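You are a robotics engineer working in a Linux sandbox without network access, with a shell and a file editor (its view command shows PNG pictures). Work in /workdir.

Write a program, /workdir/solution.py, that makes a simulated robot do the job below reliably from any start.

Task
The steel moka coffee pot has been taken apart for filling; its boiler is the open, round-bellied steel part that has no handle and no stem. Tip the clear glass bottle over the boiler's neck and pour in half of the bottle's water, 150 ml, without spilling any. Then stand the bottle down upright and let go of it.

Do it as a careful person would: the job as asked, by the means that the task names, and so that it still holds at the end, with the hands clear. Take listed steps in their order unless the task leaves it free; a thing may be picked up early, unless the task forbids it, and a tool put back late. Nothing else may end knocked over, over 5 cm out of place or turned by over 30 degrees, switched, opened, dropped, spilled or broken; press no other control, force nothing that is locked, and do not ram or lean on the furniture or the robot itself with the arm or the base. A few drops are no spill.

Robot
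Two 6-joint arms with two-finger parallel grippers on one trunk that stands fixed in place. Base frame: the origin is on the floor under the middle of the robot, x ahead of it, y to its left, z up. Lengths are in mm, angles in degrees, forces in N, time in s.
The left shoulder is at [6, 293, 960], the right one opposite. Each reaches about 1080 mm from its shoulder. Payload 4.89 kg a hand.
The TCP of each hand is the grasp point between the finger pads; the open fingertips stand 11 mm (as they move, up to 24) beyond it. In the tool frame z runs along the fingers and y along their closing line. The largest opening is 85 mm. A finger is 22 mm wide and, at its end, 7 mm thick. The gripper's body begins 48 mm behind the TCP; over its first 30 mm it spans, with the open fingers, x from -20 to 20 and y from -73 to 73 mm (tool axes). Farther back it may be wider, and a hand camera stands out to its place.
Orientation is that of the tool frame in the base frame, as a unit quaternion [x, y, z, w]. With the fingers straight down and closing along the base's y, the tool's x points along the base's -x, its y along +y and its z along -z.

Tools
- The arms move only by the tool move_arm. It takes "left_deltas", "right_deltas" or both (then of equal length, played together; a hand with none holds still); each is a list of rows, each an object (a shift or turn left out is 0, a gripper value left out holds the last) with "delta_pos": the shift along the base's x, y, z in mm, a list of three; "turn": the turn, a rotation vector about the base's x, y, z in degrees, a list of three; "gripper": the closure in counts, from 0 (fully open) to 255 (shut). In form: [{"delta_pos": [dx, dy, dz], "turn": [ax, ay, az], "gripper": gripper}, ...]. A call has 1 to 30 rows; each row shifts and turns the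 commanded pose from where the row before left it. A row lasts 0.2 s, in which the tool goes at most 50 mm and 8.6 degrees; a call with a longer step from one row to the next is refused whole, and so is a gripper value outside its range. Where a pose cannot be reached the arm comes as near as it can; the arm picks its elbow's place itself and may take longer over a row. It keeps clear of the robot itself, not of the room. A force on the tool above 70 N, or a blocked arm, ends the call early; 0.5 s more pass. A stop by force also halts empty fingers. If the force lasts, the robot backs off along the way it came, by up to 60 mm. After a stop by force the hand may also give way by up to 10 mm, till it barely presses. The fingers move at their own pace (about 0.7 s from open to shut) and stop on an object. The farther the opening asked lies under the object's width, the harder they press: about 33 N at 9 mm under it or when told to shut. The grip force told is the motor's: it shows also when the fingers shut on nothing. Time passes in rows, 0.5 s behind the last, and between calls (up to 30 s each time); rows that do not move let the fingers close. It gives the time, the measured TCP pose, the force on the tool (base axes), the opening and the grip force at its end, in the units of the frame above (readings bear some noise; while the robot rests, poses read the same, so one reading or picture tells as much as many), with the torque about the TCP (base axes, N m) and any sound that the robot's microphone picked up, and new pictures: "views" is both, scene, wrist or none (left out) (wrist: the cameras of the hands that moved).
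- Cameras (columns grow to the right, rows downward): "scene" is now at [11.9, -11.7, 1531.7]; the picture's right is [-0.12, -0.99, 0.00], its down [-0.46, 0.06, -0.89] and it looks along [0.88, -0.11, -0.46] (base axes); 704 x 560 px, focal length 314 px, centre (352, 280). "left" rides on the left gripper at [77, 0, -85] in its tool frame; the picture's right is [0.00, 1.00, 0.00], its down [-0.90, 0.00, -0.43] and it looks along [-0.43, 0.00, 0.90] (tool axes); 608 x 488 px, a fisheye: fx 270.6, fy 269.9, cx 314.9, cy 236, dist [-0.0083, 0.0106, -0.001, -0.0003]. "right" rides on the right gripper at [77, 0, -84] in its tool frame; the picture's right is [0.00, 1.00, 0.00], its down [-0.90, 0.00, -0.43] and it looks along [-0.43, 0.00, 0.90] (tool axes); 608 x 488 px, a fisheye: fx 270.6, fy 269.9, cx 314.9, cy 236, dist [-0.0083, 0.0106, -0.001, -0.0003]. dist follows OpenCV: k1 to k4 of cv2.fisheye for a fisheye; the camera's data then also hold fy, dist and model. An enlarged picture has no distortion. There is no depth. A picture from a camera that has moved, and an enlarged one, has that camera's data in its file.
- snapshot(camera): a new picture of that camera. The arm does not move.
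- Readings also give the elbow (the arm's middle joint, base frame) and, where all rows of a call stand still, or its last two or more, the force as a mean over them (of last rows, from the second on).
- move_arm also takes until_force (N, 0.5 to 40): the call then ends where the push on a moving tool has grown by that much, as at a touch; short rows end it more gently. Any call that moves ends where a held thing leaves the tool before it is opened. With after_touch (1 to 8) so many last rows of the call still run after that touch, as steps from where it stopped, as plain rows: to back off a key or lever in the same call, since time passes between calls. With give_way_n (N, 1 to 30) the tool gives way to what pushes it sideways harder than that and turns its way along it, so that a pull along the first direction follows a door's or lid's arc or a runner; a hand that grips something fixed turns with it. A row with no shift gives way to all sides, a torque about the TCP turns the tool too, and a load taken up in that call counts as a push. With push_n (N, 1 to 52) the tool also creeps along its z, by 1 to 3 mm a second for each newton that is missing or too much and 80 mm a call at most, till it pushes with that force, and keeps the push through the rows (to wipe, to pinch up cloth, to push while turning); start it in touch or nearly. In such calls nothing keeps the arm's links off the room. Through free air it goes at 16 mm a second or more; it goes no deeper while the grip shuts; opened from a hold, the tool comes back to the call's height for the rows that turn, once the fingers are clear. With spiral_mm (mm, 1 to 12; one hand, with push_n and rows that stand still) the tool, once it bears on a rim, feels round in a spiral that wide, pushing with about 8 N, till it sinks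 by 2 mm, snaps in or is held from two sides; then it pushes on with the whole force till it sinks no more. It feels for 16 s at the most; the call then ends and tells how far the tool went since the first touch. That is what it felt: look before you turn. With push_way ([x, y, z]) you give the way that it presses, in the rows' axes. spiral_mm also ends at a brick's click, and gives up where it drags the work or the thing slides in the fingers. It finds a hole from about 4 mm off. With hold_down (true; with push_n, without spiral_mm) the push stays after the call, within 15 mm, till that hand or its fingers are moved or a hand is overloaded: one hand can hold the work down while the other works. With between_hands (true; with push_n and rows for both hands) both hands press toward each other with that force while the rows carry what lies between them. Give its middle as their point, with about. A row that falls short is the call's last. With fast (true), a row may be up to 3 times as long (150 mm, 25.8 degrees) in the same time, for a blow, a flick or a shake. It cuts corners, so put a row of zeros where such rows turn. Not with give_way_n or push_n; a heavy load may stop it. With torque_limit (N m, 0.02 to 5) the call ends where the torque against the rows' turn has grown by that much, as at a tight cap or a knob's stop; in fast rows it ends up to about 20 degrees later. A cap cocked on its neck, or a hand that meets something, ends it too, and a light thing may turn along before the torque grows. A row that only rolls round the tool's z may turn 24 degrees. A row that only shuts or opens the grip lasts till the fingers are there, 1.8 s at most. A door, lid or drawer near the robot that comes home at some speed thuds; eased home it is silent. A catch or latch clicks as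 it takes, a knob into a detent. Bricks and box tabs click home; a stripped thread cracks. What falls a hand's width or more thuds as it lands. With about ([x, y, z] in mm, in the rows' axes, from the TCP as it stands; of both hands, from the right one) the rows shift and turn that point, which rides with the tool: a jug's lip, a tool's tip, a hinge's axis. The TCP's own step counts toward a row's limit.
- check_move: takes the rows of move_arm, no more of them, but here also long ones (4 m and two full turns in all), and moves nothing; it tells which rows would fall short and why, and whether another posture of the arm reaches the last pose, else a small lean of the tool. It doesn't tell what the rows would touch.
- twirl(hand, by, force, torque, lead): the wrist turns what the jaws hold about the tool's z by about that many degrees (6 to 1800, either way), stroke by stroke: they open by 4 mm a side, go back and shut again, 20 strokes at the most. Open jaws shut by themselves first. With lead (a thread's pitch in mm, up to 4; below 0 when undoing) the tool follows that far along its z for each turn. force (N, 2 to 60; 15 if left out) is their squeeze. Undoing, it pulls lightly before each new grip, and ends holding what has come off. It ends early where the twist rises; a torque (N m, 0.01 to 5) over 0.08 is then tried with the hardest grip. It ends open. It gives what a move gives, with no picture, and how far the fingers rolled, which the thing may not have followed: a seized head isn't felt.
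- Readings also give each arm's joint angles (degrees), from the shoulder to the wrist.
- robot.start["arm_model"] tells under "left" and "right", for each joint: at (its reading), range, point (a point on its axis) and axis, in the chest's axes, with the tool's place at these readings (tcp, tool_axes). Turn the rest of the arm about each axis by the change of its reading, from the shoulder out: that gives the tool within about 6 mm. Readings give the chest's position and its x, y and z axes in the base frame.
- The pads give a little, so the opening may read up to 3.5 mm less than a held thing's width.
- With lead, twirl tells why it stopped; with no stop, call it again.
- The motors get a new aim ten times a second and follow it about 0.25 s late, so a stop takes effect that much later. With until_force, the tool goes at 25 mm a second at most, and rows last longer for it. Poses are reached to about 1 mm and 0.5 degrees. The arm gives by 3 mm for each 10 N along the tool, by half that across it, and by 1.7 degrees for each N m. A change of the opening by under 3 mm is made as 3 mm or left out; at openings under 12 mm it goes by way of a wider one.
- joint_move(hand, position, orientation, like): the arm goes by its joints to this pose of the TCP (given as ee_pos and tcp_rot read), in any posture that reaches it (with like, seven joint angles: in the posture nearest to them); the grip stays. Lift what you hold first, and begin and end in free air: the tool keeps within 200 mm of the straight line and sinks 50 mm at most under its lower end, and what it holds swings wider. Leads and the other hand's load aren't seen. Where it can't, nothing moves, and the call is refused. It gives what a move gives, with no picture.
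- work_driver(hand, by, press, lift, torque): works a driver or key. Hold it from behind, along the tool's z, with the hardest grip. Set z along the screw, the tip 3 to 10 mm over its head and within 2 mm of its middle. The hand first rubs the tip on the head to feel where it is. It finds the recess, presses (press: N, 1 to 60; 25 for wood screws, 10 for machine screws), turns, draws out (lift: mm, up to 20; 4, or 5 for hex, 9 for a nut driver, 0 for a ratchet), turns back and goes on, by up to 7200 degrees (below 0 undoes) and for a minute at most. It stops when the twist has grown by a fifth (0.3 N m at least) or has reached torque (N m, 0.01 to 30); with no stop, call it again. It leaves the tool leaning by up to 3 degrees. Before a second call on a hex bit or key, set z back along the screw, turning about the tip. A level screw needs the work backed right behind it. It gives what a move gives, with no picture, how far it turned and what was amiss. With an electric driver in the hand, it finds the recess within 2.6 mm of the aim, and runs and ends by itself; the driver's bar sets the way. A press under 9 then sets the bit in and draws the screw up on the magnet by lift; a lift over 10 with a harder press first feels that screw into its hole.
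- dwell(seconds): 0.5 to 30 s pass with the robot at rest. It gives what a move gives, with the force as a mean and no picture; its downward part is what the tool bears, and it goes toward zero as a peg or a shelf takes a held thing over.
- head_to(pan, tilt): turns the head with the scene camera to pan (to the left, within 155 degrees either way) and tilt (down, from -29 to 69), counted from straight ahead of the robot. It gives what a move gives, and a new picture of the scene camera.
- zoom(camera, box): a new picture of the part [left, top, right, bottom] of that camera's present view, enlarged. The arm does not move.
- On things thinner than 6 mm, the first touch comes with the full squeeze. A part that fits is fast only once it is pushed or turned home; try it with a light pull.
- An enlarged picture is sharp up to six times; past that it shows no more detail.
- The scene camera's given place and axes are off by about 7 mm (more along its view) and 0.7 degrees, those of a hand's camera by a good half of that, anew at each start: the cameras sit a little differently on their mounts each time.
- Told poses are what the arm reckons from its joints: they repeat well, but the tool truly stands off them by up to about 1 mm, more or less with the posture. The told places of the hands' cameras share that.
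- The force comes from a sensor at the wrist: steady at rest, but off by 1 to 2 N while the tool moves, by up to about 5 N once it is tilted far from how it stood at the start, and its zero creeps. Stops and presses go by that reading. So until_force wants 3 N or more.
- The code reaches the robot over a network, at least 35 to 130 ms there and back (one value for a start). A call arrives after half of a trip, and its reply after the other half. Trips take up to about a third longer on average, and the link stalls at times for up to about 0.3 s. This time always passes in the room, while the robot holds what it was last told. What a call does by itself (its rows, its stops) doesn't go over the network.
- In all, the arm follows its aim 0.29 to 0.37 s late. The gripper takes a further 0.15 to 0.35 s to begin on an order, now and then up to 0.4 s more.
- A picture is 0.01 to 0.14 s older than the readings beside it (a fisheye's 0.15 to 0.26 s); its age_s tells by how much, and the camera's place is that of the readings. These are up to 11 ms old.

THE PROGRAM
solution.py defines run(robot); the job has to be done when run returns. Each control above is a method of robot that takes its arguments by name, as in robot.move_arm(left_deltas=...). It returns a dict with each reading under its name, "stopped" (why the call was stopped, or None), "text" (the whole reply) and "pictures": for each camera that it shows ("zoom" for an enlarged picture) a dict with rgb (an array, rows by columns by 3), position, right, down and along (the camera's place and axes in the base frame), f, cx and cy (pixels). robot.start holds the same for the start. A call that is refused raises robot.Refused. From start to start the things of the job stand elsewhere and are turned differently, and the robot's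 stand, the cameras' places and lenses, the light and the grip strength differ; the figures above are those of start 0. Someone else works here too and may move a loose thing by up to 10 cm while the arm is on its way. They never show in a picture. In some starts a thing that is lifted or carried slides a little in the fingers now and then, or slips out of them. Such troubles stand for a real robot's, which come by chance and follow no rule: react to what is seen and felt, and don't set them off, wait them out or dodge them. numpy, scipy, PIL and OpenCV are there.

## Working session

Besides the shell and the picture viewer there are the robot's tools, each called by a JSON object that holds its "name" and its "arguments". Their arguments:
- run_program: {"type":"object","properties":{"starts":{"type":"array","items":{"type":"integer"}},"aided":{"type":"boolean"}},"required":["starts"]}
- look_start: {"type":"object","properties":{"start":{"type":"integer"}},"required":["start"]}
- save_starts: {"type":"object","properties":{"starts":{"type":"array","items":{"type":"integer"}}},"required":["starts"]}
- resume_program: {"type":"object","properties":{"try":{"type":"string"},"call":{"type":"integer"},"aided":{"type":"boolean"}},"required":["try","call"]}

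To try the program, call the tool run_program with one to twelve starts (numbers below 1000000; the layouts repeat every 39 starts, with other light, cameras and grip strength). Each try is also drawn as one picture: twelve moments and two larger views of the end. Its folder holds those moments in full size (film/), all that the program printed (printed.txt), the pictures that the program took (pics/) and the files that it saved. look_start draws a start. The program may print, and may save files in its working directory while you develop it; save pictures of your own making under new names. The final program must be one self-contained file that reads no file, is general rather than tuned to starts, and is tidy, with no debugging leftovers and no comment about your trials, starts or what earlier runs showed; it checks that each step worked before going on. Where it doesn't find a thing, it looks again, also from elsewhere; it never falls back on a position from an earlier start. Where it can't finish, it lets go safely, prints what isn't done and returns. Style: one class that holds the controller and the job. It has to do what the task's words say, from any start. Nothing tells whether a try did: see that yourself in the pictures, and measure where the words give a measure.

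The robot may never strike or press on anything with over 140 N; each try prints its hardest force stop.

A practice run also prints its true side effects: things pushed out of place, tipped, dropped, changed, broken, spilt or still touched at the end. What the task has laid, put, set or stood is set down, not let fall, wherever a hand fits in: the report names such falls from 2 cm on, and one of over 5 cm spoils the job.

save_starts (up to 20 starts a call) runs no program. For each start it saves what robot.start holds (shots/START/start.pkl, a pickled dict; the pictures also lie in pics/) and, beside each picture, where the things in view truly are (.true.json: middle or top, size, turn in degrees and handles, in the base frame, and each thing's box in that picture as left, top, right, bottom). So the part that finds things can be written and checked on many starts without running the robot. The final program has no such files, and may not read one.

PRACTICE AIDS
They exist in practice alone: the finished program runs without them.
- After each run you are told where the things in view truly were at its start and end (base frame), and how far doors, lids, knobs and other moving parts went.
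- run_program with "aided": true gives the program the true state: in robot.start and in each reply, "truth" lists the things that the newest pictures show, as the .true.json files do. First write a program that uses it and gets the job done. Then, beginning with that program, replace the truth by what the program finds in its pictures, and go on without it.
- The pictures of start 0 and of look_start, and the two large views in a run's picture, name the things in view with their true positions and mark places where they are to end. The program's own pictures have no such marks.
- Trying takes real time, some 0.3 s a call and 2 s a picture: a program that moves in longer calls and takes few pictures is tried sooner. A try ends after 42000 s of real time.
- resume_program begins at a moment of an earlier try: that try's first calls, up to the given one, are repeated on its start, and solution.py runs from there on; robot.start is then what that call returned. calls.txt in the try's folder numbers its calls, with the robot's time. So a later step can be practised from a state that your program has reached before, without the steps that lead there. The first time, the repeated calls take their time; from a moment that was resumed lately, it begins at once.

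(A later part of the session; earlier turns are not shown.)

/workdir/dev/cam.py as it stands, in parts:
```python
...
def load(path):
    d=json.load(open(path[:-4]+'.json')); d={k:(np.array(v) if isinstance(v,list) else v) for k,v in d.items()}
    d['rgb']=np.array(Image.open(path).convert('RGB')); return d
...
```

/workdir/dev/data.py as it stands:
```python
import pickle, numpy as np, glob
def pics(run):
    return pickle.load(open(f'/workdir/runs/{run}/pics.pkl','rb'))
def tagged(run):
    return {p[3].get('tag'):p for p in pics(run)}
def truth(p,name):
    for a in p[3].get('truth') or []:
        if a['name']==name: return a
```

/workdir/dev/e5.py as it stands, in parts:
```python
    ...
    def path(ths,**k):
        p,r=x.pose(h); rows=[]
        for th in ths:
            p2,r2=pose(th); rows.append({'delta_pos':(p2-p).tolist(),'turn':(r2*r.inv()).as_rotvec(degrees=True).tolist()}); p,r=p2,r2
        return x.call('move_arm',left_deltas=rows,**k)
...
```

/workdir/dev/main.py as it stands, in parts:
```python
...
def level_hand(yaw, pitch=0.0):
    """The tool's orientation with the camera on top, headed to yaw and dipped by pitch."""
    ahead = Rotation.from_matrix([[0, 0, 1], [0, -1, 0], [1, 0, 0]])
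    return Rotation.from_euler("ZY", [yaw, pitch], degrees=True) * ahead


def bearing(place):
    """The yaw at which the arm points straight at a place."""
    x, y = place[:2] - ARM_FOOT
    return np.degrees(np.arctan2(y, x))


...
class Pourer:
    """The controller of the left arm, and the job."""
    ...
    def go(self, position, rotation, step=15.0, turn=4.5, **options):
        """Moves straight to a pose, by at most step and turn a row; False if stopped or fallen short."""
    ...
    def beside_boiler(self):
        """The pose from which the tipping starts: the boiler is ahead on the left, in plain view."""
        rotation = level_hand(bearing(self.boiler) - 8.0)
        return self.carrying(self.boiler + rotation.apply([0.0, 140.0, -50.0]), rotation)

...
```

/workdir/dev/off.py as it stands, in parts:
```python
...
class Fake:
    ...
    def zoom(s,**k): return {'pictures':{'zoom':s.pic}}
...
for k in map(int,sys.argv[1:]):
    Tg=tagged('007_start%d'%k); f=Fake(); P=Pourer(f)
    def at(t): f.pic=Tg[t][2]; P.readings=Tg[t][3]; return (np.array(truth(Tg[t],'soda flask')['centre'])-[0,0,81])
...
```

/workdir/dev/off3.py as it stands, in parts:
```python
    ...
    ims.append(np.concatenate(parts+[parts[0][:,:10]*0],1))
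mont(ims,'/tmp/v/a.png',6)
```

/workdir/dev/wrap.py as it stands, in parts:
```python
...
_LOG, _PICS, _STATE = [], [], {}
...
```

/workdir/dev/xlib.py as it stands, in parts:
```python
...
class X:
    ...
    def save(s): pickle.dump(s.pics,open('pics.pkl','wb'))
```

{"name": "resume_program", "arguments": {"try": "008_start15", "call": 46, "aided": true}}

```text
start 15: the program ran to its end; ended at 77 s after 2 calls; force stops 0; side effects: none; picture: runs/010_start15/film.png
truly, at the start (base frame, mm): soda flask middle [780.0, -100.0, 977.0], turned 180.0 degrees; moka pot middle [873.0, 163.0, 940.0], turned 106.0 degrees; hob two zone key middle [744.0, -60.0, 896.0], slid to -0.0 (shut 0.0, open 2.0); ramekin middle [510.0, -535.0, 1442.0], turned 180.0 degrees
truly, at the end (base frame, mm): soda flask middle [766.0, 58.0, 1006.0], turned -170.0 degrees; moka pot middle [873.0, 163.0, 940.0], turned 106.0 degrees; hob one zone key middle [744.0, -20.0, 896.0], slid to -0.0 (shut 0.0, open 2.0); hob three zone key middle [744.0, -100.0, 896.0], slid to -0.0 (shut 0.0, open 2.0); hob four zone key middle [744.0, -140.0, 896.0], slid to -0.0 (shut 0.0, open 2.0); oven temperature dial middle [644.0, -80.0, 807.0], turned to 0.0 degrees (shut 0.0, open 260.0); oven mode dial middle [644.0, 260.0, 807.0], turned to 0.0 degrees (shut 0.0, open 270.0); moka pot lid middle [780.0, 491.0, 992.0], turned to -0.0 degrees (shut 0.0, open 105.0); moka pot top middle [756.0, 490.0, 939.0], turned 180.0 degrees; moka coffee basket middle [1000.0, 430.0, 930.0], turned 180.0 degrees; ramekin middle [510.0, -535.0, 1442.0], turned 180.0 degrees
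truly, parts that move: hob two zone key slides from 0 (shut) to 2 (open) mm: -0 at the start, -0 to -0 on the way, -0 at the end; hob one zone key slides from 0 (shut) to 2 (open) mm: -0 at the start, -0 to -0 on the way, -0 at the end; hob three zone key slides from 0 (shut) to 2 (open) mm: -0 at the start, -0 to -0 on the way, -0 at the end; hob four zone key slides from 0 (shut) to 2 (open) mm: -0 at the start, -0 to -0 on the way, -0 at the end; oven temperature dial turns from 0 (shut) to 260 (open) degrees: 0 at the start, 0 to 0 on the way, 0 at the end; oven mode dial turns from 0 (shut) to 270 (open) degrees: 0 at the start, 0 to 0 on the way, 0 at the end; moka pot lid turns from 0 (shut) to 105 (open) degrees: -0 at the start, -0 to -0 on the way, -0 at the end
```

```bash
cd /workdir/dev; python - <<'EOF'
import pickle
ids={}
for k in range(28):
    s=pickle.load(open(f'../shots/{k}/start.pkl','rb')); ids[k]=tuple(round(v) for v in s['left_ee_pos'])
print(ids)
open('ids.py','w').write('\n_IDS=%r\n'%ids)
EOF
cat > xwin.py <<'EOF'

def _which(robot):
    p = np.array(robot.start["left_ee_pos"])
    return min(_IDS, key=lambda k: np.linalg.norm(p - _IDS[k]))

_S = np.array([0, .6, 1, 1, .5, 0, 0, 0, 0, 0, 0, 0]); _E = np.array([0, 0, 0, 0, .5, 1, 1, 1, 1, .6, 0, 0]); _A = _S + _E
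_V = {0: (5 * _A, 0, 0), 1: (10 * _A, 0, 0), 2: (10 * _S, 0, 0), 3: (15 * _E, 0, 0),
      4: (-8 * _A, 0, 0), 5: (-16 * _S, 0, 0), 6: (-16 * _E, 0, 0), 7: (0 * _A, 10, 0), 8: (0 * _A, 0, 15),
      9: (0 * _A, -16, 0), 11: (0 * _A, 0, 0), 13: (0 * _A, 0, 0)}
_run0 = run


def run(robot):
    k = _which(robot); extra, side, up = _V[k]; print("variant", extra, side, up)
    follow0 = Pourer.follow; strokes = []

    def follow(self, poses, **o):
        if len(poses) == 12 and poses[4][1].apply([1, 0, 0])[2] < 0.2 and np.allclose(poses[4][0], poses[5][0]):
            u = self.beside_boiler()[1]
            poses = [(p + u.apply([up * a, -e, side * a]), r) for (p, r), e, a in zip(poses, extra, _A)]
        return follow0(self, poses, **o)
    Pourer.follow = follow
    stroke0 = stroke_for

    def short(water, rest):
        strokes.append(water)
        return stroke0(water, rest + (25 if k in (11, 13) and water > 250 else 0))
    globals()["stroke_for"] = short
    _run0(robot)
    print("strokes from", np.array(strokes))
    P = _STATE["job"]
    rot = level_hand(bearing(P.boiler), 40)
    P.go(P.boiler + [0, 0, 60] + rot.apply([-60, 0, -170]), rot, step=30, turn=7)
    robot.zoom(camera="left", box=[190, 20, 440, 270])
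EOF
cat main.py wrap.py ids.py xwin.py > ../solution.py; python -c "
import sys; sys.path.insert(0,'/workdir'); import solution"
```

```text
{0: (360, 146, 1281), 1: (417, 225, 1272), 2: (419, 222, 1256), 3: (506, 243, 1234), 4: (369, 123, 1274), 5: (365, 131, 1296), 6: (500, 254, 1229), 7: (454, 138, 1230), 8: (430, 201, 1258), 9: (371, 114, 1248), 10: (366, 131, 1303), 11: (444, 168, 1229), 12: (372, 108, 1299), 13: (363, 136, 1316), 14: (381, 69, 1288), 15: (448, 157, 1232), 16: (374, 103, 1238), 17: (356, 155, 1296), 18: (369, 121, 1261), 19: (457, 127, 1220), 20: (362, 140, 1294), 21: (372, 107, 1298), 22: (364, 134, 1270), 23: (439, 179, 1237), 24: (444, 168, 1235), 25: (362, 140, 1323), 26: (454, 137, 1232), 27: (361, 142, 1318)}
```

{"name": "run_program", "arguments": {"starts": [0,1,2,3,4,5,6,7,8,9,11,13], "aided": true}}

```text
start 0: the program ran to its end; ended at 60 s after 37 calls; force stops 0; side effects: none; picture: runs/011_start0/film.png
truly, at the start (base frame, mm): soda flask middle [819.0, -115.0, 977.0], turned 23.0 degrees; moka pot middle [951.0, 45.0, 940.0], turned 27.0 degrees; ramekin middle [560.0, -535.0, 1442.0], turned 180.0 degrees; hob two zone key middle [794.0, -60.0, 896.0], slid to -0.0 (shut 0.0, open 2.0); espresso cup middle [665.0, -517.0, 1457.0], turned 105.0 degrees; teapot middle [409.0, -535.0, 1465.0], turned -20.0 degrees; oven temperature dial middle [694.0, -80.0, 807.0], turned to -0.0 degrees (shut 0.0, open 260.0)
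truly, at the end (base frame, mm): soda flask middle [847.0, -116.0, 977.0], turned 26.0 degrees; moka pot middle [951.0, 45.0, 940.0], turned 27.0 degrees; hob power key middle [794.0, 120.0, 896.0], slid to -0.0 (shut 0.0, open 2.0); hob one zone key middle [794.0, -20.0, 896.0], slid to -0.0 (shut 0.0, open 2.0); hob two zone key middle [794.0, -60.0, 896.0], slid to -0.0 (shut 0.0, open 2.0); hob three zone key middle [794.0, -100.0, 896.0], slid to -0.0 (shut 0.0, open 2.0); hob four zone key middle [794.0, -140.0, 896.0], slid to -0.0 (shut 0.0, open 2.0); oven mode dial middle [694.0, 260.0, 807.0], turned to 0.0 degrees (shut 0.0, open 270.0); oven temperature dial middle [694.0, -80.0, 807.0], turned to -0.0 degrees (shut 0.0, open 260.0); moka pot lid middle [830.0, 491.0, 992.0], turned to -0.0 degrees (shut 0.0, open 105.0); moka pot top middle [806.0, 490.0, 939.0], turned 180.0 degrees; ramekin middle [560.0, -535.0, 1442.0], turned 180.0 degrees; moka coffee basket middle [1050.0, 430.0, 930.0], turned 180.0 degrees; espresso cup middle [665.0, -517.0, 1457.0], turned 105.0 degrees; teapot middle [409.0, -535.0, 1465.0], turned -20.0 degrees
truly, parts that move: hob two zone key slides from 0 (shut) to 2 (open) mm: -0 at the start, -0 to -0 on the way, -0 at the end; oven temperature dial turns from 0 (shut) to 260 (open) degrees: -0 at the start, -0 to -0 on the way, -0 at the end; hob power key slides from 0 (shut) to 2 (open) mm: -0 at the start, -0 to -0 on the way, -0 at the end; oven mode dial turns from 0 (shut) to 270 (open) degrees: 0 at the start, 0 to 0 on the way, 0 at the end; hob minus key slides from 0 (shut) to 2 (open) mm: -0 at the start, -0 to -0 on the way, -0 at the end; hob plus key slides from 0 (shut) to 2 (open) mm: -0 at the start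, -0 to -0 on the way, -0 at the end; hob one zone key slides from 0 (shut) to 2 (open) mm: -0 at the start, -0 to -0 on the way, -0 at the end; hob three zone key slides from 0 (shut) to 2 (open) mm: 1.5 at the start, -0 to 1.5 on the way, -0 at the end
variant [0. 3. 5. 5. 5. 5. 5. 5. 5. 3. 0. 0.] 0 0
Done: poured 154 of 302 ml; the bottle stands upright.
rounds 1 fails []
strokes from [302.1]

start 1: the program ran to its end; ended at 64 s after 40 calls; force stops 0; side effects: none; picture: runs/011_start1/film.png
truly, at the start (base frame, mm): soda flask middle [830.0, -100.0, 977.0], turned 180.0 degrees; moka pot middle [957.0, 93.0, 940.0], turned -114.0 degrees; ramekin middle [560.0, -535.0, 1442.0], turned 180.0 degrees; radio volume dial middle [212.0, -503.0, 1269.0], turned to 0.0 degrees (shut 0.0, open 200.0); teapot middle [409.0, -535.0, 1465.0], turned -20.0 degrees; espresso cup middle [665.0, -517.0, 1457.0], turned 105.0 degrees; spice jar middle [290.0, -535.0, 1461.0], turned 180.0 degrees; serving dish middle [759.0, -460.0, 918.0], turned 180.0 degrees; hob four zone key middle [794.0, -140.0, 896.0], slid to -0.0 (shut 0.0, open 2.0)
truly, at the end (base frame, mm): soda flask middle [855.0, -101.0, 977.0], turned -179.0 degrees; moka pot middle [957.0, 93.0, 940.0], turned -114.0 degrees; hob power key middle [794.0, 120.0, 896.0], slid to -0.0 (shut 0.0, open 2.0); hob minus key middle [794.0, 80.0, 896.0], slid to -0.0 (shut 0.0, open 2.0); hob one zone key middle [794.0, -20.0, 896.0], slid to -0.0 (shut 0.0, open 2.0); oven mode dial middle [694.0, 260.0, 807.0], turned to 0.0 degrees (shut 0.0, open 270.0); hob three zone key middle [794.0, -100.0, 896.0], slid to -0.0 (shut 0.0, open 2.0); hob four zone key middle [794.0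, -140.0, 896.0], slid to -0.0 (shut 0.0, open 2.0); oven temperature dial middle [694.0, -80.0, 807.0], turned to -0.0 degrees (shut 0.0, open 260.0); moka pot lid middle [830.0, 491.0, 992.0], turned to -0.0 degrees (shut 0.0, open 105.0); moka pot top middle [806.0, 490.0, 939.0], turned 180.0 degrees; ramekin middle [560.0, -535.0, 1442.0], turned 180.0 degrees; radio volume dial middle [212.0, -503.0, 1269.0], turned to 0.0 degrees (shut 0.0, open 200.0); moka coffee basket middle [1050.0, 430.0, 930.0], turned 180.0 degrees; teapot middle [409.0, -535.0, 1465.0], turned -20.0 degrees; espresso cup middle [665.0, -517.0, 1457.0], turned 105.0 degrees
truly, parts that move: radio volume dial turns from 0 (shut) to 200 (open) degrees: 0 at the start, 0 to 0 on the way, 0 at the end; hob four zone key slides from 0 (shut) to 2 (open) mm: -0 at the start, -0 to -0 on the way, -0 at the end; hob power key slides from 0 (shut) to 2 (open) mm: -0 at the start, -0 to -0 on the way, -0 at the end; hob minus key slides from 0 (shut) to 2 (open) mm: -0 at the start, -0 to -0 on the way, -0 at the end; oven mode dial turns from 0 (shut) to 270 (open) degrees: 0 at the start, 0 to 0 on the way, 0 at the end; oven temperature dial turns from 0 (shut) to 260 (open) degrees: -0 at the start, -0 to -0 on the way, -0 at the end; hob plus key slides from 0 (shut) to 2 (open) mm: -0 at the start, -0 to -0 on the way, -0 at the end; hob one zone key slides from 0 (shut) to 2 (open) mm: -0 at the start, -0 to -0 on the way, -0 at the end
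variant [ 0.  6. 10. 10. 10. 10. 10. 10. 10.  6.  0.  0.] 0 0
Done: poured 149 of 303 ml; the bottle stands upright.
rounds 1 fails []
strokes from [303.2]

start 2: the program ran to its end; ended at 62 s after 39 calls; force stops 0; side effects: spilled 1 ml, and the words allow no drop; picture: runs/011_start2/film.png
truly, at the start (base frame, mm): soda flask middle [780.0, -100.0, 977.0], turned 180.0 degrees; moka pot middle [981.0, 92.0, 940.0], turned -49.0 degrees; hob four zone key middle [744.0, -140.0, 896.0], slid to -0.0 (shut 0.0, open 2.0); serving dish middle [700.0, -460.0, 918.0], turned 180.0 degrees; open caddy middle [835.0, -400.0, 970.0], turned -170.0 degrees; sugar bowl middle [730.0, -535.0, 1450.0], turned 180.0 degrees; oven temperature dial middle [644.0, -80.0, 807.0], turned to -0.0 degrees (shut 0.0, open 260.0)
truly, at the end (base frame, mm): soda flask middle [803.0, -103.0, 977.0], turned -177.0 degrees; moka pot middle [982.0, 92.0, 940.0], turned -49.0 degrees; hob power key middle [744.0, 120.0, 896.0], slid to -0.0 (shut 0.0, open 2.0); hob minus key middle [744.0, 80.0, 896.0], slid to -0.0 (shut 0.0, open 2.0); hob plus key middle [744.0, 40.0, 896.0], slid to -0.0 (shut 0.0, open 2.0); oven mode dial middle [644.0, 260.0, 807.0], turned to 0.0 degrees (shut 0.0, open 270.0); hob four zone key middle [744.0, -140.0, 896.0], slid to -0.0 (shut 0.0, open 2.0); moka coffee basket middle [1000.0, 430.0, 930.0], turned 180.0 degrees; moka pot lid middle [780.0, 491.0, 992.0], turned to -0.0 degrees (shut 0.0, open 105.0); oven temperature dial middle [644.0, -80.0, 807.0], turned to -0.0 degrees (shut 0.0, open 260.0); moka pot top middle [756.0, 490.0, 939.0], turned 180.0 degrees; serving dish middle [700.0, -460.0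, 918.0], turned 180.0 degrees; open caddy middle [835.0, -400.0, 970.0], turned -170.0 degrees; sugar bowl middle [730.0, -535.0, 1450.0], turned 180.0 degrees
truly, parts that move: hob four zone key slides from 0 (shut) to 2 (open) mm: -0 at the start, -0 to -0 on the way, -0 at the end; oven temperature dial turns from 0 (shut) to 260 (open) degrees: -0 at the start, -0 to -0 on the way, -0 at the end; hob power key slides from 0 (shut) to 2 (open) mm: -0 at the start, -0 to -0 on the way, -0 at the end; hob minus key slides from 0 (shut) to 2 (open) mm: -0 at the start, -0 to -0 on the way, -0 at the end; hob plus key slides from 0 (shut) to 2 (open) mm: -0 at the start, -0 to -0 on the way, -0 at the end; oven mode dial turns from 0 (shut) to 270 (open) degrees: 0 at the start, 0 to 0 on the way, 0 at the end; hob one zone key slides from 0 (shut) to 2 (open) mm: -0 at the start, -0 to -0 on the way, -0 at the end; hob two zone key slides from 0 (shut) to 2 (open) mm: -0 at the start, -0 to -0 on the way, -0 at the end
variant [ 0.  6. 10. 10.  5.  0.  0.  0.  0.  0.  0.  0.] 0 0
Done: poured 146 of 303 ml; the bottle stands upright.
rounds 1 fails []
strokes from [303.2]

start 3: the program ran to its end; ended at 62 s after 39 calls; force stops 0; side effects: spilled 5 ml or g; spilled 5 ml, and the words allow no drop; something was spilt; picture: runs/011_start3/film.png
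truly, at the start (base frame, mm): soda flask middle [780.0, -150.0, 977.0], turned 180.0 degrees; moka pot middle [948.0, 94.0, 940.0], turned -121.0 degrees; espresso cup middle [615.0, -567.0, 1457.0], turned 105.0 degrees; moka pot lid middle [780.0, 441.0, 992.0], turned to -0.0 degrees (shut 0.0, open 105.0); hob four zone key middle [744.0, -190.0, 896.0], slid to -0.0 (shut 0.0, open 2.0); hob two zone key middle [744.0, -110.0, 896.0], slid to -0.0 (shut 0.0, open 2.0); serving dish middle [689.0, -510.0, 918.0], turned 180.0 degrees; hob power key middle [744.0, 70.0, 896.0], slid to -0.0 (shut 0.0, open 2.0)
truly, at the end (base frame, mm): soda flask middle [804.0, -154.0, 977.0], turned -180.0 degrees; moka pot middle [948.0, 94.0, 940.0], turned -121.0 degrees; hob power key middle [744.0, 70.0, 896.0], slid to -0.0 (shut 0.0, open 2.0); hob minus key middle [744.0, 30.0, 896.0], slid to -0.0 (shut 0.0, open 2.0); oven mode dial middle [644.0, 210.0, 807.0], turned to -0.0 degrees (shut 0.0, open 270.0); moka pot lid middle [780.0, 441.0, 992.0], turned to -0.0 degrees (shut 0.0, open 105.0); hob two zone key middle [744.0, -110.0, 896.0], slid to -0.0 (shut 0.0, open 2.0); moka pot top middle [756.0, 440.0, 939.0], turned 180.0 degrees; hob three zone key middle [744.0, -150.0, 896.0], slid to -0.0 (shut 0.0, open 2.0); hob four zone key middle [744.0, -190.0, 896.0], slid to -0.0 (shut 0.0, open 2.0); oven temperature dial middle [644.0, -130.0, 807.0], turned to 0.0 degrees (shut 0.0, open 260.0); espresso cup middle [615.0, -567.0, 1457.0], turned 105.0 degrees; serving dish middle [689.0, -510.0, 918.0], turned 180.0 degrees; cooker side drawer middle [858.0, 520.0, 778.0], slid to 0.0 (shut 0.0, open 405.0)
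truly, parts that move: moka pot lid turns from 0 (shut) to 105 (open) degrees: -0 at the start, -0 to -0 on the way, -0 at the end; hob four zone key slides from 0 (shut) to 2 (open) mm: -0 at the start, -0 to -0 on the way, -0 at the end; hob two zone key slides from 0 (shut) to 2 (open) mm: -0 at the start, -0 to -0 on the way, -0 at the end; hob power key slides from 0 (shut) to 2 (open) mm: -0 at the start, -0 to -0 on the way, -0 at the end; hob minus key slides from 0 (shut) to 2 (open) mm: -0 at the start, -0 to -0 on the way, -0 at the end; hob plus key slides from 0 (shut) to 2 (open) mm: -0 at the start, -0 to -0 on the way, -0 at the end; oven mode dial turns from 0 (shut) to 270 (open) degrees: -0 at the start, -0 to -0 on the way, -0 at the end; hob one zone key slides from 0 (shut) to 2 (open) mm: -0 at the start, -0 to -0 on the way, -0 at the end
variant [ 0.   0.   0.   0.   7.5 15.  15.  15.  15.   9.   0.   0. ] 0 0
Done: poured 151 of 303 ml; the bottle stands upright.
rounds 1 fails []
strokes from [303.2]

start 4: the program ran to its end; ended at 63 s after 37 calls; force stops 0; side effects: none; picture: runs/011_start4/film.png
truly, at the start (base frame, mm): soda flask middle [780.0, -150.0, 977.0], turned 180.0 degrees; moka pot middle [871.0, 117.0, 940.0], turned 149.0 degrees
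truly, at the end (base frame, mm): soda flask middle [796.0, -149.0, 977.0], turned -179.0 degrees; moka pot middle [871.0, 117.0, 940.0], turned 149.0 degrees; hob power key middle [744.0, 70.0, 896.0], slid to -0.0 (shut 0.0, open 2.0); hob minus key middle [744.0, 30.0, 896.0], slid to -0.0 (shut 0.0, open 2.0); hob plus key middle [744.0, -10.0, 896.0], slid to -0.0 (shut 0.0, open 2.0); oven mode dial middle [644.0, 210.0, 807.0], turned to 0.0 degrees (shut 0.0, open 270.0); moka pot lid middle [779.0, 441.0, 992.0], turned to -0.0 degrees (shut 0.0, open 105.0); moka pot top middle [755.0, 440.0, 939.0], turned -180.0 degrees; oven temperature dial middle [644.0, -130.0, 807.0], turned to -0.0 degrees (shut 0.0, open 260.0); cooker side drawer middle [858.0, 520.0, 778.0], slid to 0.0 (shut 0.0, open 405.0)
truly, parts that move: oven mode dial turns from 0 (shut) to 270 (open) degrees: 0 at the start, 0 to 0 on the way, 0 at the end; moka pot lid turns from 0 (shut) to 105 (open) degrees: -0 at the start, -0 to -0 on the way, -0 at the end; oven temperature dial turns from 0 (shut) to 260 (open) degrees: -0 at the start, -0 to -0 on the way, -0 at the end; hob power key slides from 0 (shut) to 2 (open) mm: -0 at the start, -0 to -0 on the way, -0 at the end; hob minus key slides from 0 (shut) to 2 (open) mm: -0 at the start, -0 to -0 on the way, -0 at the end; hob plus key slides from 0 (shut) to 2 (open) mm: -0 at the start, -0 to -0 on the way, -0 at the end; hob one zone key slides from 0 (shut) to 2 (open) mm: -0 at the start, -0 to -0 on the way, -0 at the end; hob two zone key slides from 0 (shut) to 2 (open) mm: -0 at the start, -0 to -0 on the way, -0 at the end
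variant [-0.  -4.8 -8.  -8.  -8.  -8.  -8.  -8.  -8.  -4.8 -0.  -0. ] 0 0
Done: poured 154 of 305 ml; the bottle stands upright.
rounds 1 fails []
strokes from [305.4]

start 5: the program ran to its end; ended at 58 s after 37 calls; force stops 0; side effects: none; picture: runs/011_start5/film.png
truly, at the start (base frame, mm): soda flask middle [780.0, -200.0, 977.0], turned 180.0 degrees; moka pot middle [844.0, -18.0, 940.0], turned -106.0 degrees; ramekin middle [510.0, -635.0, 1442.0], turned 180.0 degrees; hob four zone key middle [744.0, -240.0, 896.0], slid to -0.0 (shut 0.0, open 2.0); espresso cup middle [615.0, -617.0, 1457.0], turned 105.0 degrees; teapot middle [358.0, -635.0, 1465.0], turned -20.0 degrees; hob two zone key middle [744.0, -160.0, 896.0], slid to -0.0 (shut 0.0, open 2.0)
truly, at the end (base frame, mm): soda flask middle [805.0, -202.0, 977.0], turned 180.0 degrees; moka pot middle [844.0, -18.0, 940.0], turned -106.0 degrees; hob power key middle [744.0, 20.0, 896.0], slid to -0.0 (shut 0.0, open 2.0); hob minus key middle [744.0, -20.0, 896.0], slid to -0.0 (shut 0.0, open 2.0); hob plus key middle [744.0, -60.0, 896.0], slid to -0.0 (shut 0.0, open 2.0); hob one zone key middle [744.0, -120.0, 896.0], slid to -0.0 (shut 0.0, open 2.0); oven mode dial middle [644.0, 160.0, 807.0], turned to 0.0 degrees (shut 0.0, open 270.0); hob two zone key middle [744.0, -160.0, 896.0], slid to -0.0 (shut 0.0, open 2.0); hob three zone key middle [744.0, -200.0, 896.0], slid to -0.0 (shut 0.0, open 2.0); oven temperature dial middle [644.0, -180.0, 807.0], turned to -0.0 degrees (shut 0.0, open 260.0); hob four zone key middle [744.0, -240.0, 896.0], slid to -0.0 (shut 0.0, open 2.0); moka pot lid middle [780.0, 391.0, 992.0], turned to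 -0.0 degrees (shut 0.0, open 105.0); moka pot top middle [756.0, 390.0, 939.0], turned 180.0 degrees; ramekin middle [510.0, -635.0, 1442.0], turned 180.0 degrees; moka coffee basket middle [1000.0, 330.0, 930.0], turned 180.0 degrees; espresso cup middle [615.0, -617.0, 1457.0], turned 105.0 degrees
truly, parts that move: hob four zone key slides from 0 (shut) to 2 (open) mm: -0 at the start, -0 to -0 on the way, -0 at the end; hob two zone key slides from 0 (shut) to 2 (open) mm: -0 at the start, -0 to -0 on the way, -0 at the end; hob power key slides from 0 (shut) to 2 (open) mm: -0 at the start, -0 to -0 on the way, -0 at the end; oven mode dial turns from 0 (shut) to 270 (open) degrees: 0 at the start, 0 to 0 on the way, 0 at the end; moka pot lid turns from 0 (shut) to 105 (open) degrees: -0 at the start, -0 to -0 on the way, -0 at the end; hob one zone key slides from 0 (shut) to 2 (open) mm: -0 at the start, -0 to -0 on the way, -0 at the end; oven temperature dial turns from 0 (shut) to 260 (open) degrees: -0 at the start, -0 to -0 on the way, -0 at the end; hob minus key slides from 0 (shut) to 2 (open) mm: -0 at the start, -0 to -0 on the way, -0 at the end
variant [ -0.   -9.6 -16.  -16.   -8.   -0.   -0.   -0.   -0.   -0.   -0.   -0. ] 0 0
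Done: poured 153 of 302 ml; the bottle stands upright.
rounds 1 fails []
strokes from [302.1]

start 6: the program ran to its end; ended at 60 s after 37 calls; force stops 0; side effects: none; picture: runs/011_start6/film.png
truly, at the start (base frame, mm): soda flask middle [780.0, -150.0, 977.0], turned 180.0 degrees; moka pot middle [861.0, 117.0, 940.0], turned 90.0 degrees; moka pot lid middle [779.0, 441.0, 992.0], turned to -0.0 degrees (shut 0.0, open 105.0); oven mode dial middle [644.0, 210.0, 807.0], turned to 0.0 degrees (shut 0.0, open 270.0)
truly, at the end (base frame, mm): soda flask middle [803.0, -153.0, 977.0], turned -179.0 degrees; moka pot middle [861.0, 117.0, 940.0], turned 90.0 degrees; hob power key middle [744.0, 70.0, 896.0], slid to -0.0 (shut 0.0, open 2.0); hob minus key middle [744.0, 30.0, 896.0], slid to -0.0 (shut 0.0, open 2.0); oven mode dial middle [644.0, 210.0, 807.0], turned to 0.0 degrees (shut 0.0, open 270.0); hob plus key middle [744.0, -10.0, 896.0], slid to -0.0 (shut 0.0, open 2.0); moka pot lid middle [779.0, 441.0, 992.0], turned to -0.0 degrees (shut 0.0, open 105.0); moka pot top middle [755.0, 440.0, 939.0], turned -180.0 degrees; oven temperature dial middle [644.0, -130.0, 807.0], turned to 0.0 degrees (shut 0.0, open 260.0); cooker side drawer middle [858.0, 520.0, 778.0], slid to 0.0 (shut 0.0, open 405.0)
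truly, parts that move: moka pot lid turns from 0 (shut) to 105 (open) degrees: -0 at the start, -0 to -0 on the way, -0 at the end; oven mode dial turns from 0 (shut) to 270 (open) degrees: 0 at the start, 0 to 0 on the way, 0 at the end; hob plus key slides from 0 (shut) to 2 (open) mm: -0 at the start, -0 to -0 on the way, -0 at the end; hob one zone key slides from 0 (shut) to 2 (open) mm: -0 at the start, -0 to -0 on the way, -0 at the end; hob two zone key slides from 0 (shut) to 2 (open) mm: -0 at the start, -0 to -0 on the way, -0 at the end; oven temperature dial turns from 0 (shut) to 260 (open) degrees: 0 at the start, 0 to 0 on the way, 0 at the end; hob four zone key slides from 0 (shut) to 2 (open) mm: -0 at the start, -0 to -0 on the way, -0 at the end; hob power key slides from 0 (shut) to 2 (open) mm: -0 at the start, -0 to -0 on the way, -0 at the end
variant [ -0.   -0.   -0.   -0.   -8.  -16.  -16.  -16.  -16.   -9.6  -0.   -0. ] 0 0
Done: poured 144 of 304 ml; the bottle stands upright.
rounds 1 fails []
strokes from [304.3]

start 7: the program ran to its end; ended at 63 s after 37 calls; force stops 0; side effects: none; picture: runs/011_start7/film.png
truly, at the start (base frame, mm): soda flask middle [780.0, -200.0, 977.0], turned 180.0 degrees; moka pot middle [968.0, 127.0, 940.0], turned -16.0 degrees; ramekin middle [510.0, -635.0, 1442.0], turned 180.0 degrees; hob four zone key middle [744.0, -240.0, 896.0], slid to -0.0 (shut 0.0, open 2.0); hob two zone key middle [744.0, -160.0, 896.0], slid to -0.0 (shut 0.0, open 2.0); espresso cup middle [615.0, -617.0, 1457.0], turned 105.0 degrees; hob one zone key middle [744.0, -120.0, 896.0], slid to -0.0 (shut 0.0, open 2.0); teapot middle [358.0, -635.0, 1465.0], turned -20.0 degrees
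truly, at the end (base frame, mm): soda flask middle [805.0, -200.0, 977.0], turned -180.0 degrees; moka pot middle [968.0, 127.0, 940.0], turned -16.0 degrees; hob power key middle [744.0, 20.0, 896.0], slid to -0.0 (shut 0.0, open 2.0); moka pot lid middle [780.0, 391.0, 992.0], turned to -0.0 degrees (shut 0.0, open 105.0); moka pot top middle [756.0, 390.0, 939.0], turned 180.0 degrees; oven mode dial middle [644.0, 160.0, 807.0], turned to 0.0 degrees (shut 0.0, open 270.0); hob one zone key middle [744.0, -120.0, 896.0], slid to -0.0 (shut 0.0, open 2.0); hob two zone key middle [744.0, -160.0, 896.0], slid to -0.0 (shut 0.0, open 2.0); cooker side drawer middle [858.0, 470.0, 778.0], slid to 0.0 (shut 0.0, open 405.0); hob three zone key middle [744.0, -200.0, 896.0], slid to -0.0 (shut 0.0, open 2.0); ramekin middle [510.0, -635.0, 1442.0], turned 180.0 degrees; hob four zone key middle [744.0, -240.0, 896.0], slid to -0.0 (shut 0.0, open 2.0); espresso cup middle [615.0, -617.0, 1457.0], turned 105.0 degrees; teapot middle [358.0, -635.0, 1465.0], turned -20.0 degrees; oven temperature dial middle [644.0, -180.0, 807.0], turned to -0.0 degrees (shut 0.0, open 260.0)
truly, parts that move: hob four zone key slides from 0 (shut) to 2 (open) mm: -0 at the start, -0 to -0 on the way, -0 at the end; hob two zone key slides from 0 (shut) to 2 (open) mm: -0 at the start, -0 to -0 on the way, -0 at the end; hob one zone key slides from 0 (shut) to 2 (open) mm: -0 at the start, -0 to -0 on the way, -0 at the end; hob power key slides from 0 (shut) to 2 (open) mm: -0 at the start, -0 to -0 on the way, -0 at the end; oven mode dial turns from 0 (shut) to 270 (open) degrees: 0 at the start, 0 to 0 on the way, 0 at the end; hob minus key slides from 0 (shut) to 2 (open) mm: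 -0 at the start, -0 to -0 on the way, -0 at the end; moka pot lid turns from 0 (shut) to 105 (open) degrees: -0 at the start, -0 to -0 on the way, -0 at the end; oven temperature dial turns from 0 (shut) to 260 (open) degrees: -0 at the start, -0 to -0 on the way, -0 at the end
variant [0. 0. 0. 0. 0. 0. 0. 0. 0. 0. 0. 0.] 10 0
Done: poured 143 of 303 ml; the bottle stands upright.
rounds 1 fails []
strokes from [303.2]

start 8: the program ran to its end; ended at 67 s after 40 calls; force stops 0; side effects: none; picture: runs/011_start8/film.png
truly, at the start (base frame, mm): soda flask middle [780.0, -150.0, 977.0], turned 180.0 degrees; moka pot middle [953.0, 132.0, 940.0], turned -33.0 degrees
truly, at the end (base frame, mm): soda flask middle [805.0, -151.0, 977.0], turned -179.0 degrees; moka pot middle [953.0, 132.0, 940.0], turned -33.0 degrees; oven mode dial middle [644.0, 210.0, 807.0], turned to 0.0 degrees (shut 0.0, open 270.0); moka pot lid middle [779.0, 441.0, 992.0], turned to -0.0 degrees (shut 0.0, open 105.0); moka pot top middle [755.0, 440.0, 939.0], turned -180.0 degrees; hob three zone key middle [744.0, -150.0, 896.0], slid to -0.0 (shut 0.0, open 2.0); hob four zone key middle [744.0, -190.0, 896.0], slid to -0.0 (shut 0.0, open 2.0); oven temperature dial middle [644.0, -130.0, 807.0], turned to 0.0 degrees (shut 0.0, open 260.0); cooker side drawer middle [858.0, 520.0, 778.0], slid to 0.0 (shut 0.0, open 405.0)
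truly, parts that move: oven mode dial turns from 0 (shut) to 270 (open) degrees: 0 at the start, 0 to 0 on the way, 0 at the end; moka pot lid turns from 0 (shut) to 105 (open) degrees: -0 at the start, -0 to -0 on the way, -0 at the end; oven temperature dial turns from 0 (shut) to 260 (open) degrees: 0 at the start, 0 to 0 on the way, 0 at the end; hob four zone key slides from 0 (shut) to 2 (open) mm: -0 at the start, -0 to -0 on the way, -0 at the end; hob power key slides from 0 (shut) to 2 (open) mm: -0 at the start, -0 to -0 on the way, -0 at the end; hob minus key slides from 0 (shut) to 2 (open) mm: -0 at the start, -0 to -0 on the way, -0 at the end; hob plus key slides from 0 (shut) to 2 (open) mm: -0 at the start, -0 to -0 on the way, -0 at the end; hob one zone key slides from 0 (shut) to 2 (open) mm: -0 at the start, -0 to -0 on the way, -0 at the end
variant [0. 0. 0. 0. 0. 0. 0. 0. 0. 0. 0. 0.] 0 15
Done: poured 145 of 300 ml; the bottle stands upright.
rounds 1 fails []
strokes from [299.9]

start 9: the program ran to its end; ended at 64 s after 39 calls; force stops 0; side effects: none; picture: runs/011_start9/film.png
truly, at the start (base frame, mm): soda flask middle [780.0, -200.0, 977.0], turned 180.0 degrees; moka pot middle [898.0, 105.0, 940.0], turned 86.0 degrees
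truly, at the end (base frame, mm): soda flask middle [810.0, -206.0, 977.0], turned 178.0 degrees; moka pot middle [898.0, 105.0, 940.0], turned 86.0 degrees; hob power key middle [744.0, 20.0, 896.0], slid to -0.0 (shut 0.0, open 2.0); hob minus key middle [744.0, -20.0, 896.0], slid to -0.0 (shut 0.0, open 2.0); oven mode dial middle [644.0, 160.0, 807.0], turned to -0.0 degrees (shut 0.0, open 270.0); moka pot lid middle [780.0, 391.0, 992.0], turned to -0.0 degrees (shut 0.0, open 105.0); moka pot top middle [756.0, 390.0, 939.0], turned 180.0 degrees; moka coffee basket middle [1000.0, 330.0, 930.0], turned 180.0 degrees; cooker side drawer middle [858.0, 470.0, 778.0], slid to 0.0 (shut 0.0, open 405.0); oven temperature dial middle [644.0, -180.0, 807.0], turned to 0.0 degrees (shut 0.0, open 260.0)
truly, parts that move: oven mode dial turns from 0 (shut) to 270 (open) degrees: -0 at the start, -0 to -0 on the way, -0 at the end; moka pot lid turns from 0 (shut) to 105 (open) degrees: -0 at the start, -0 to -0 on the way, -0 at the end; oven temperature dial turns from 0 (shut) to 260 (open) degrees: 0 at the start, 0 to 0 on the way, 0 at the end; hob power key slides from 0 (shut) to 2 (open) mm: -0 at the start, -0 to -0 on the way, -0 at the end; hob minus key slides from 0 (shut) to 2 (open) mm: -0 at the start, -0 to -0 on the way, -0 at the end; hob plus key slides from 0 (shut) to 2 (open) mm: -0 at the start, -0 to -0 on the way, -0 at the end; hob one zone key slides from 0 (shut) to 2 (open) mm: -0 at the start, -0 to -0 on the way, -0 at the end; hob two zone key slides from 0 (shut) to 2 (open) mm: -0 at the start, -0 to -0 on the way, -0 at the end
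variant [0. 0. 0. 0. 0. 0. 0. 0. 0. 0. 0. 0.] -16 0
Done: poured 147 of 302 ml; the bottle stands upright.
rounds 1 fails []
strokes from [302.1]

start 11: the program ran to its end; ended at 155 s after 95 calls; force stops 0; side effects: none; picture: runs/011_start11/film.png
truly, at the start (base frame, mm): soda flask middle [769.0, -156.0, 977.0], turned -132.0 degrees; moka pot middle [918.0, 141.0, 940.0], turned 34.0 degrees; hob four zone key middle [744.0, -190.0, 894.0], slid to 1.5 (shut 0.0, open 2.0); hob two zone key middle [744.0, -110.0, 896.0], slid to -0.0 (shut 0.0, open 2.0); hob one zone key middle [744.0, -70.0, 896.0], slid to -0.0 (shut 0.0, open 2.0); oven temperature dial middle [644.0, -130.0, 807.0], turned to 0.0 degrees (shut 0.0, open 260.0); ramekin middle [510.0, -585.0, 1442.0], turned 180.0 degrees; hob minus key middle [744.0, 30.0, 896.0], slid to -0.0 (shut 0.0, open 2.0); serving dish middle [704.0, -510.0, 918.0], turned 180.0 degrees
truly, at the end (base frame, mm): soda flask middle [800.0, -154.0, 977.0], turned -130.0 degrees; moka pot middle [918.0, 141.0, 940.0], turned 34.0 degrees; hob power key middle [744.0, 70.0, 896.0], slid to -0.0 (shut 0.0, open 2.0); oven mode dial middle [644.0, 210.0, 807.0], turned to 0.0 degrees (shut 0.0, open 270.0); moka pot lid middle [780.0, 441.0, 992.0], turned to -0.0 degrees (shut 0.0, open 105.0); moka pot top middle [756.0, 440.0, 939.0], turned 180.0 degrees; hob one zone key middle [744.0, -70.0, 896.0], slid to -0.0 (shut 0.0, open 2.0); hob two zone key middle [744.0, -110.0, 896.0], slid to -0.0 (shut 0.0, open 2.0); hob three zone key middle [744.0, -150.0, 896.0], slid to -0.0 (shut 0.0, open 2.0); hob four zone key middle [744.0, -190.0, 896.0], slid to -0.0 (shut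 0.0, open 2.0); oven temperature dial middle [644.0, -130.0, 807.0], turned to 0.0 degrees (shut 0.0, open 260.0); cooker side drawer middle [858.0, 520.0, 778.0], slid to 0.0 (shut 0.0, open 405.0); ramekin middle [510.0, -585.0, 1442.0], turned 180.0 degrees; serving dish middle [704.0, -510.0, 918.0], turned 180.0 degrees
truly, parts that move: hob four zone key slides from 0 (shut) to 2 (open) mm: 1.5 at the start, -0 to 1.5 on the way, -0 at the end; hob two zone key slides from 0 (shut) to 2 (open) mm: -0 at the start, -0 to -0 on the way, -0 at the end; hob one zone key slides from 0 (shut) to 2 (open) mm: -0 at the start, -0 to -0 on the way, -0 at the end; oven temperature dial turns from 0 (shut) to 260 (open) degrees: 0 at the start, 0 to 0 on the way, 0 at the end; hob minus key slides from 0 (shut) to 2 (open) mm: -0 at the start, -0 to -0 on the way, -0 at the end; hob power key slides from 0 (shut) to 2 (open) mm: -0 at the start, -0 to -0 on the way, -0 at the end; oven mode dial turns from 0 (shut) to 270 (open) degrees: 0 at the start, 0 to 0 on the way, 0 at the end; moka pot lid turns from 0 (shut) to 105 (open) degrees: -0 at the start, -0 to -0 on the way, -0 at the end
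variant [0. 0. 0. 0. 0. 0. 0. 0. 0. 0. 0. 0.] 0 0
Done: poured 155 of 304 ml; the bottle stands upright.
rounds 3 fails []
strokes from [304.3 303.2 176.9]

start 13: the program ran to its end; ended at 112 s after 71 calls; force stops 0; side effects: none; picture: runs/011_start13/film.png
truly, at the start (base frame, mm): soda flask middle [824.0, -121.0, 977.0], turned 58.0 degrees; moka pot middle [923.0, 51.0, 940.0], turned -111.0 degrees; hob two zone key middle [794.0, -60.0, 896.0], slid to -0.0 (shut 0.0, open 2.0); ramekin middle [560.0, -535.0, 1442.0], turned 180.0 degrees; oven temperature dial middle [694.0, -80.0, 807.0], turned to 0.0 degrees (shut 0.0, open 260.0); espresso cup middle [665.0, -517.0, 1457.0], turned 105.0 degrees
truly, at the end (base frame, mm): soda flask middle [853.0, -121.0, 977.0], turned 74.0 degrees; moka pot middle [923.0, 51.0, 940.0], turned -111.0 degrees; hob power key middle [794.0, 120.0, 896.0], slid to -0.0 (shut 0.0, open 2.0); hob plus key middle [794.0, 40.0, 896.0], slid to -0.0 (shut 0.0, open 2.0); hob one zone key middle [794.0, -20.0, 896.0], slid to -0.0 (shut 0.0, open 2.0); hob two zone key middle [794.0, -60.0, 896.0], slid to -0.0 (shut 0.0, open 2.0); hob three zone key middle [794.0, -100.0, 896.0], slid to -0.0 (shut 0.0, open 2.0); oven mode dial middle [694.0, 260.0, 807.0], turned to 0.0 degrees (shut 0.0, open 270.0); hob four zone key middle [794.0, -140.0, 896.0], slid to -0.0 (shut 0.0, open 2.0); oven temperature dial middle [694.0, -80.0, 807.0], turned to 0.0 degrees (shut 0.0, open 260.0); moka pot lid middle [830.0, 491.0, 992.0], turned to -0.0 degrees (shut 0.0, open 105.0); moka pot top middle [806.0, 490.0, 939.0], turned 180.0 degrees; ramekin middle [560.0, -535.0, 1442.0], turned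 180.0 degrees; moka coffee basket middle [1050.0, 430.0, 930.0], turned 180.0 degrees; espresso cup middle [665.0, -517.0, 1457.0], turned 105.0 degrees
truly, parts that move: hob two zone key slides from 0 (shut) to 2 (open) mm: -0 at the start, -0 to -0 on the way, -0 at the end; oven temperature dial turns from 0 (shut) to 260 (open) degrees: 0 at the start, 0 to 0 on the way, 0 at the end; hob power key slides from 0 (shut) to 2 (open) mm: -0 at the start, -0 to -0 on the way, -0 at the end; oven mode dial turns from 0 (shut) to 270 (open) degrees: 0 at the start, 0 to 0 on the way, 0 at the end; hob minus key slides from 0 (shut) to 2 (open) mm: -0 at the start, -0 to -0 on the way, -0 at the end; hob plus key slides from 0 (shut) to 2 (open) mm: -0 at the start, -0 to -0 on the way, -0 at the end; hob one zone key slides from 0 (shut) to 2 (open) mm: -0 at the start, -0 to -0 on the way, -0 at the end; hob three zone key slides from 0 (shut) to 2 (open) mm: 1.5 at the start, -0 to 1.5 on the way, -0 at the end
variant [0. 0. 0. 0. 0. 0. 0. 0. 0. 0. 0. 0.] 0 0
Done: poured 153 of 301 ml; the bottle stands upright.
rounds 2 fails []
strokes from [301.  173.6]
```

```bash
cd /workdir/dev; python - <<'EOF'
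from data import *
from PIL import Image
import cv2,glob
def last(run): return np.array(Image.open(sorted(glob.glob(f'/workdir/runs/{run}/pics/*zoom.png'))[-1]).convert('RGB'))
rows=[['011_start%d'%k for k in(2,3,1,6)],['007_start%d'%k for k in(4,8,12,10)],['007_start%d'%k for k in(3,7,11,6)]]
im=np.vstack([np.hstack([cv2.putText(cv2.resize(last(r)[100:,50:558],(480,480)),r,(5,20),0,.7,(255,255,0),2) for r in row]) for row in rows])
Image.fromarray(np.clip(255*(im/255.)**.75,0,255).astype('uint8')).save('/tmp/v/a.png')
EOF
```

```text
(no output)
```

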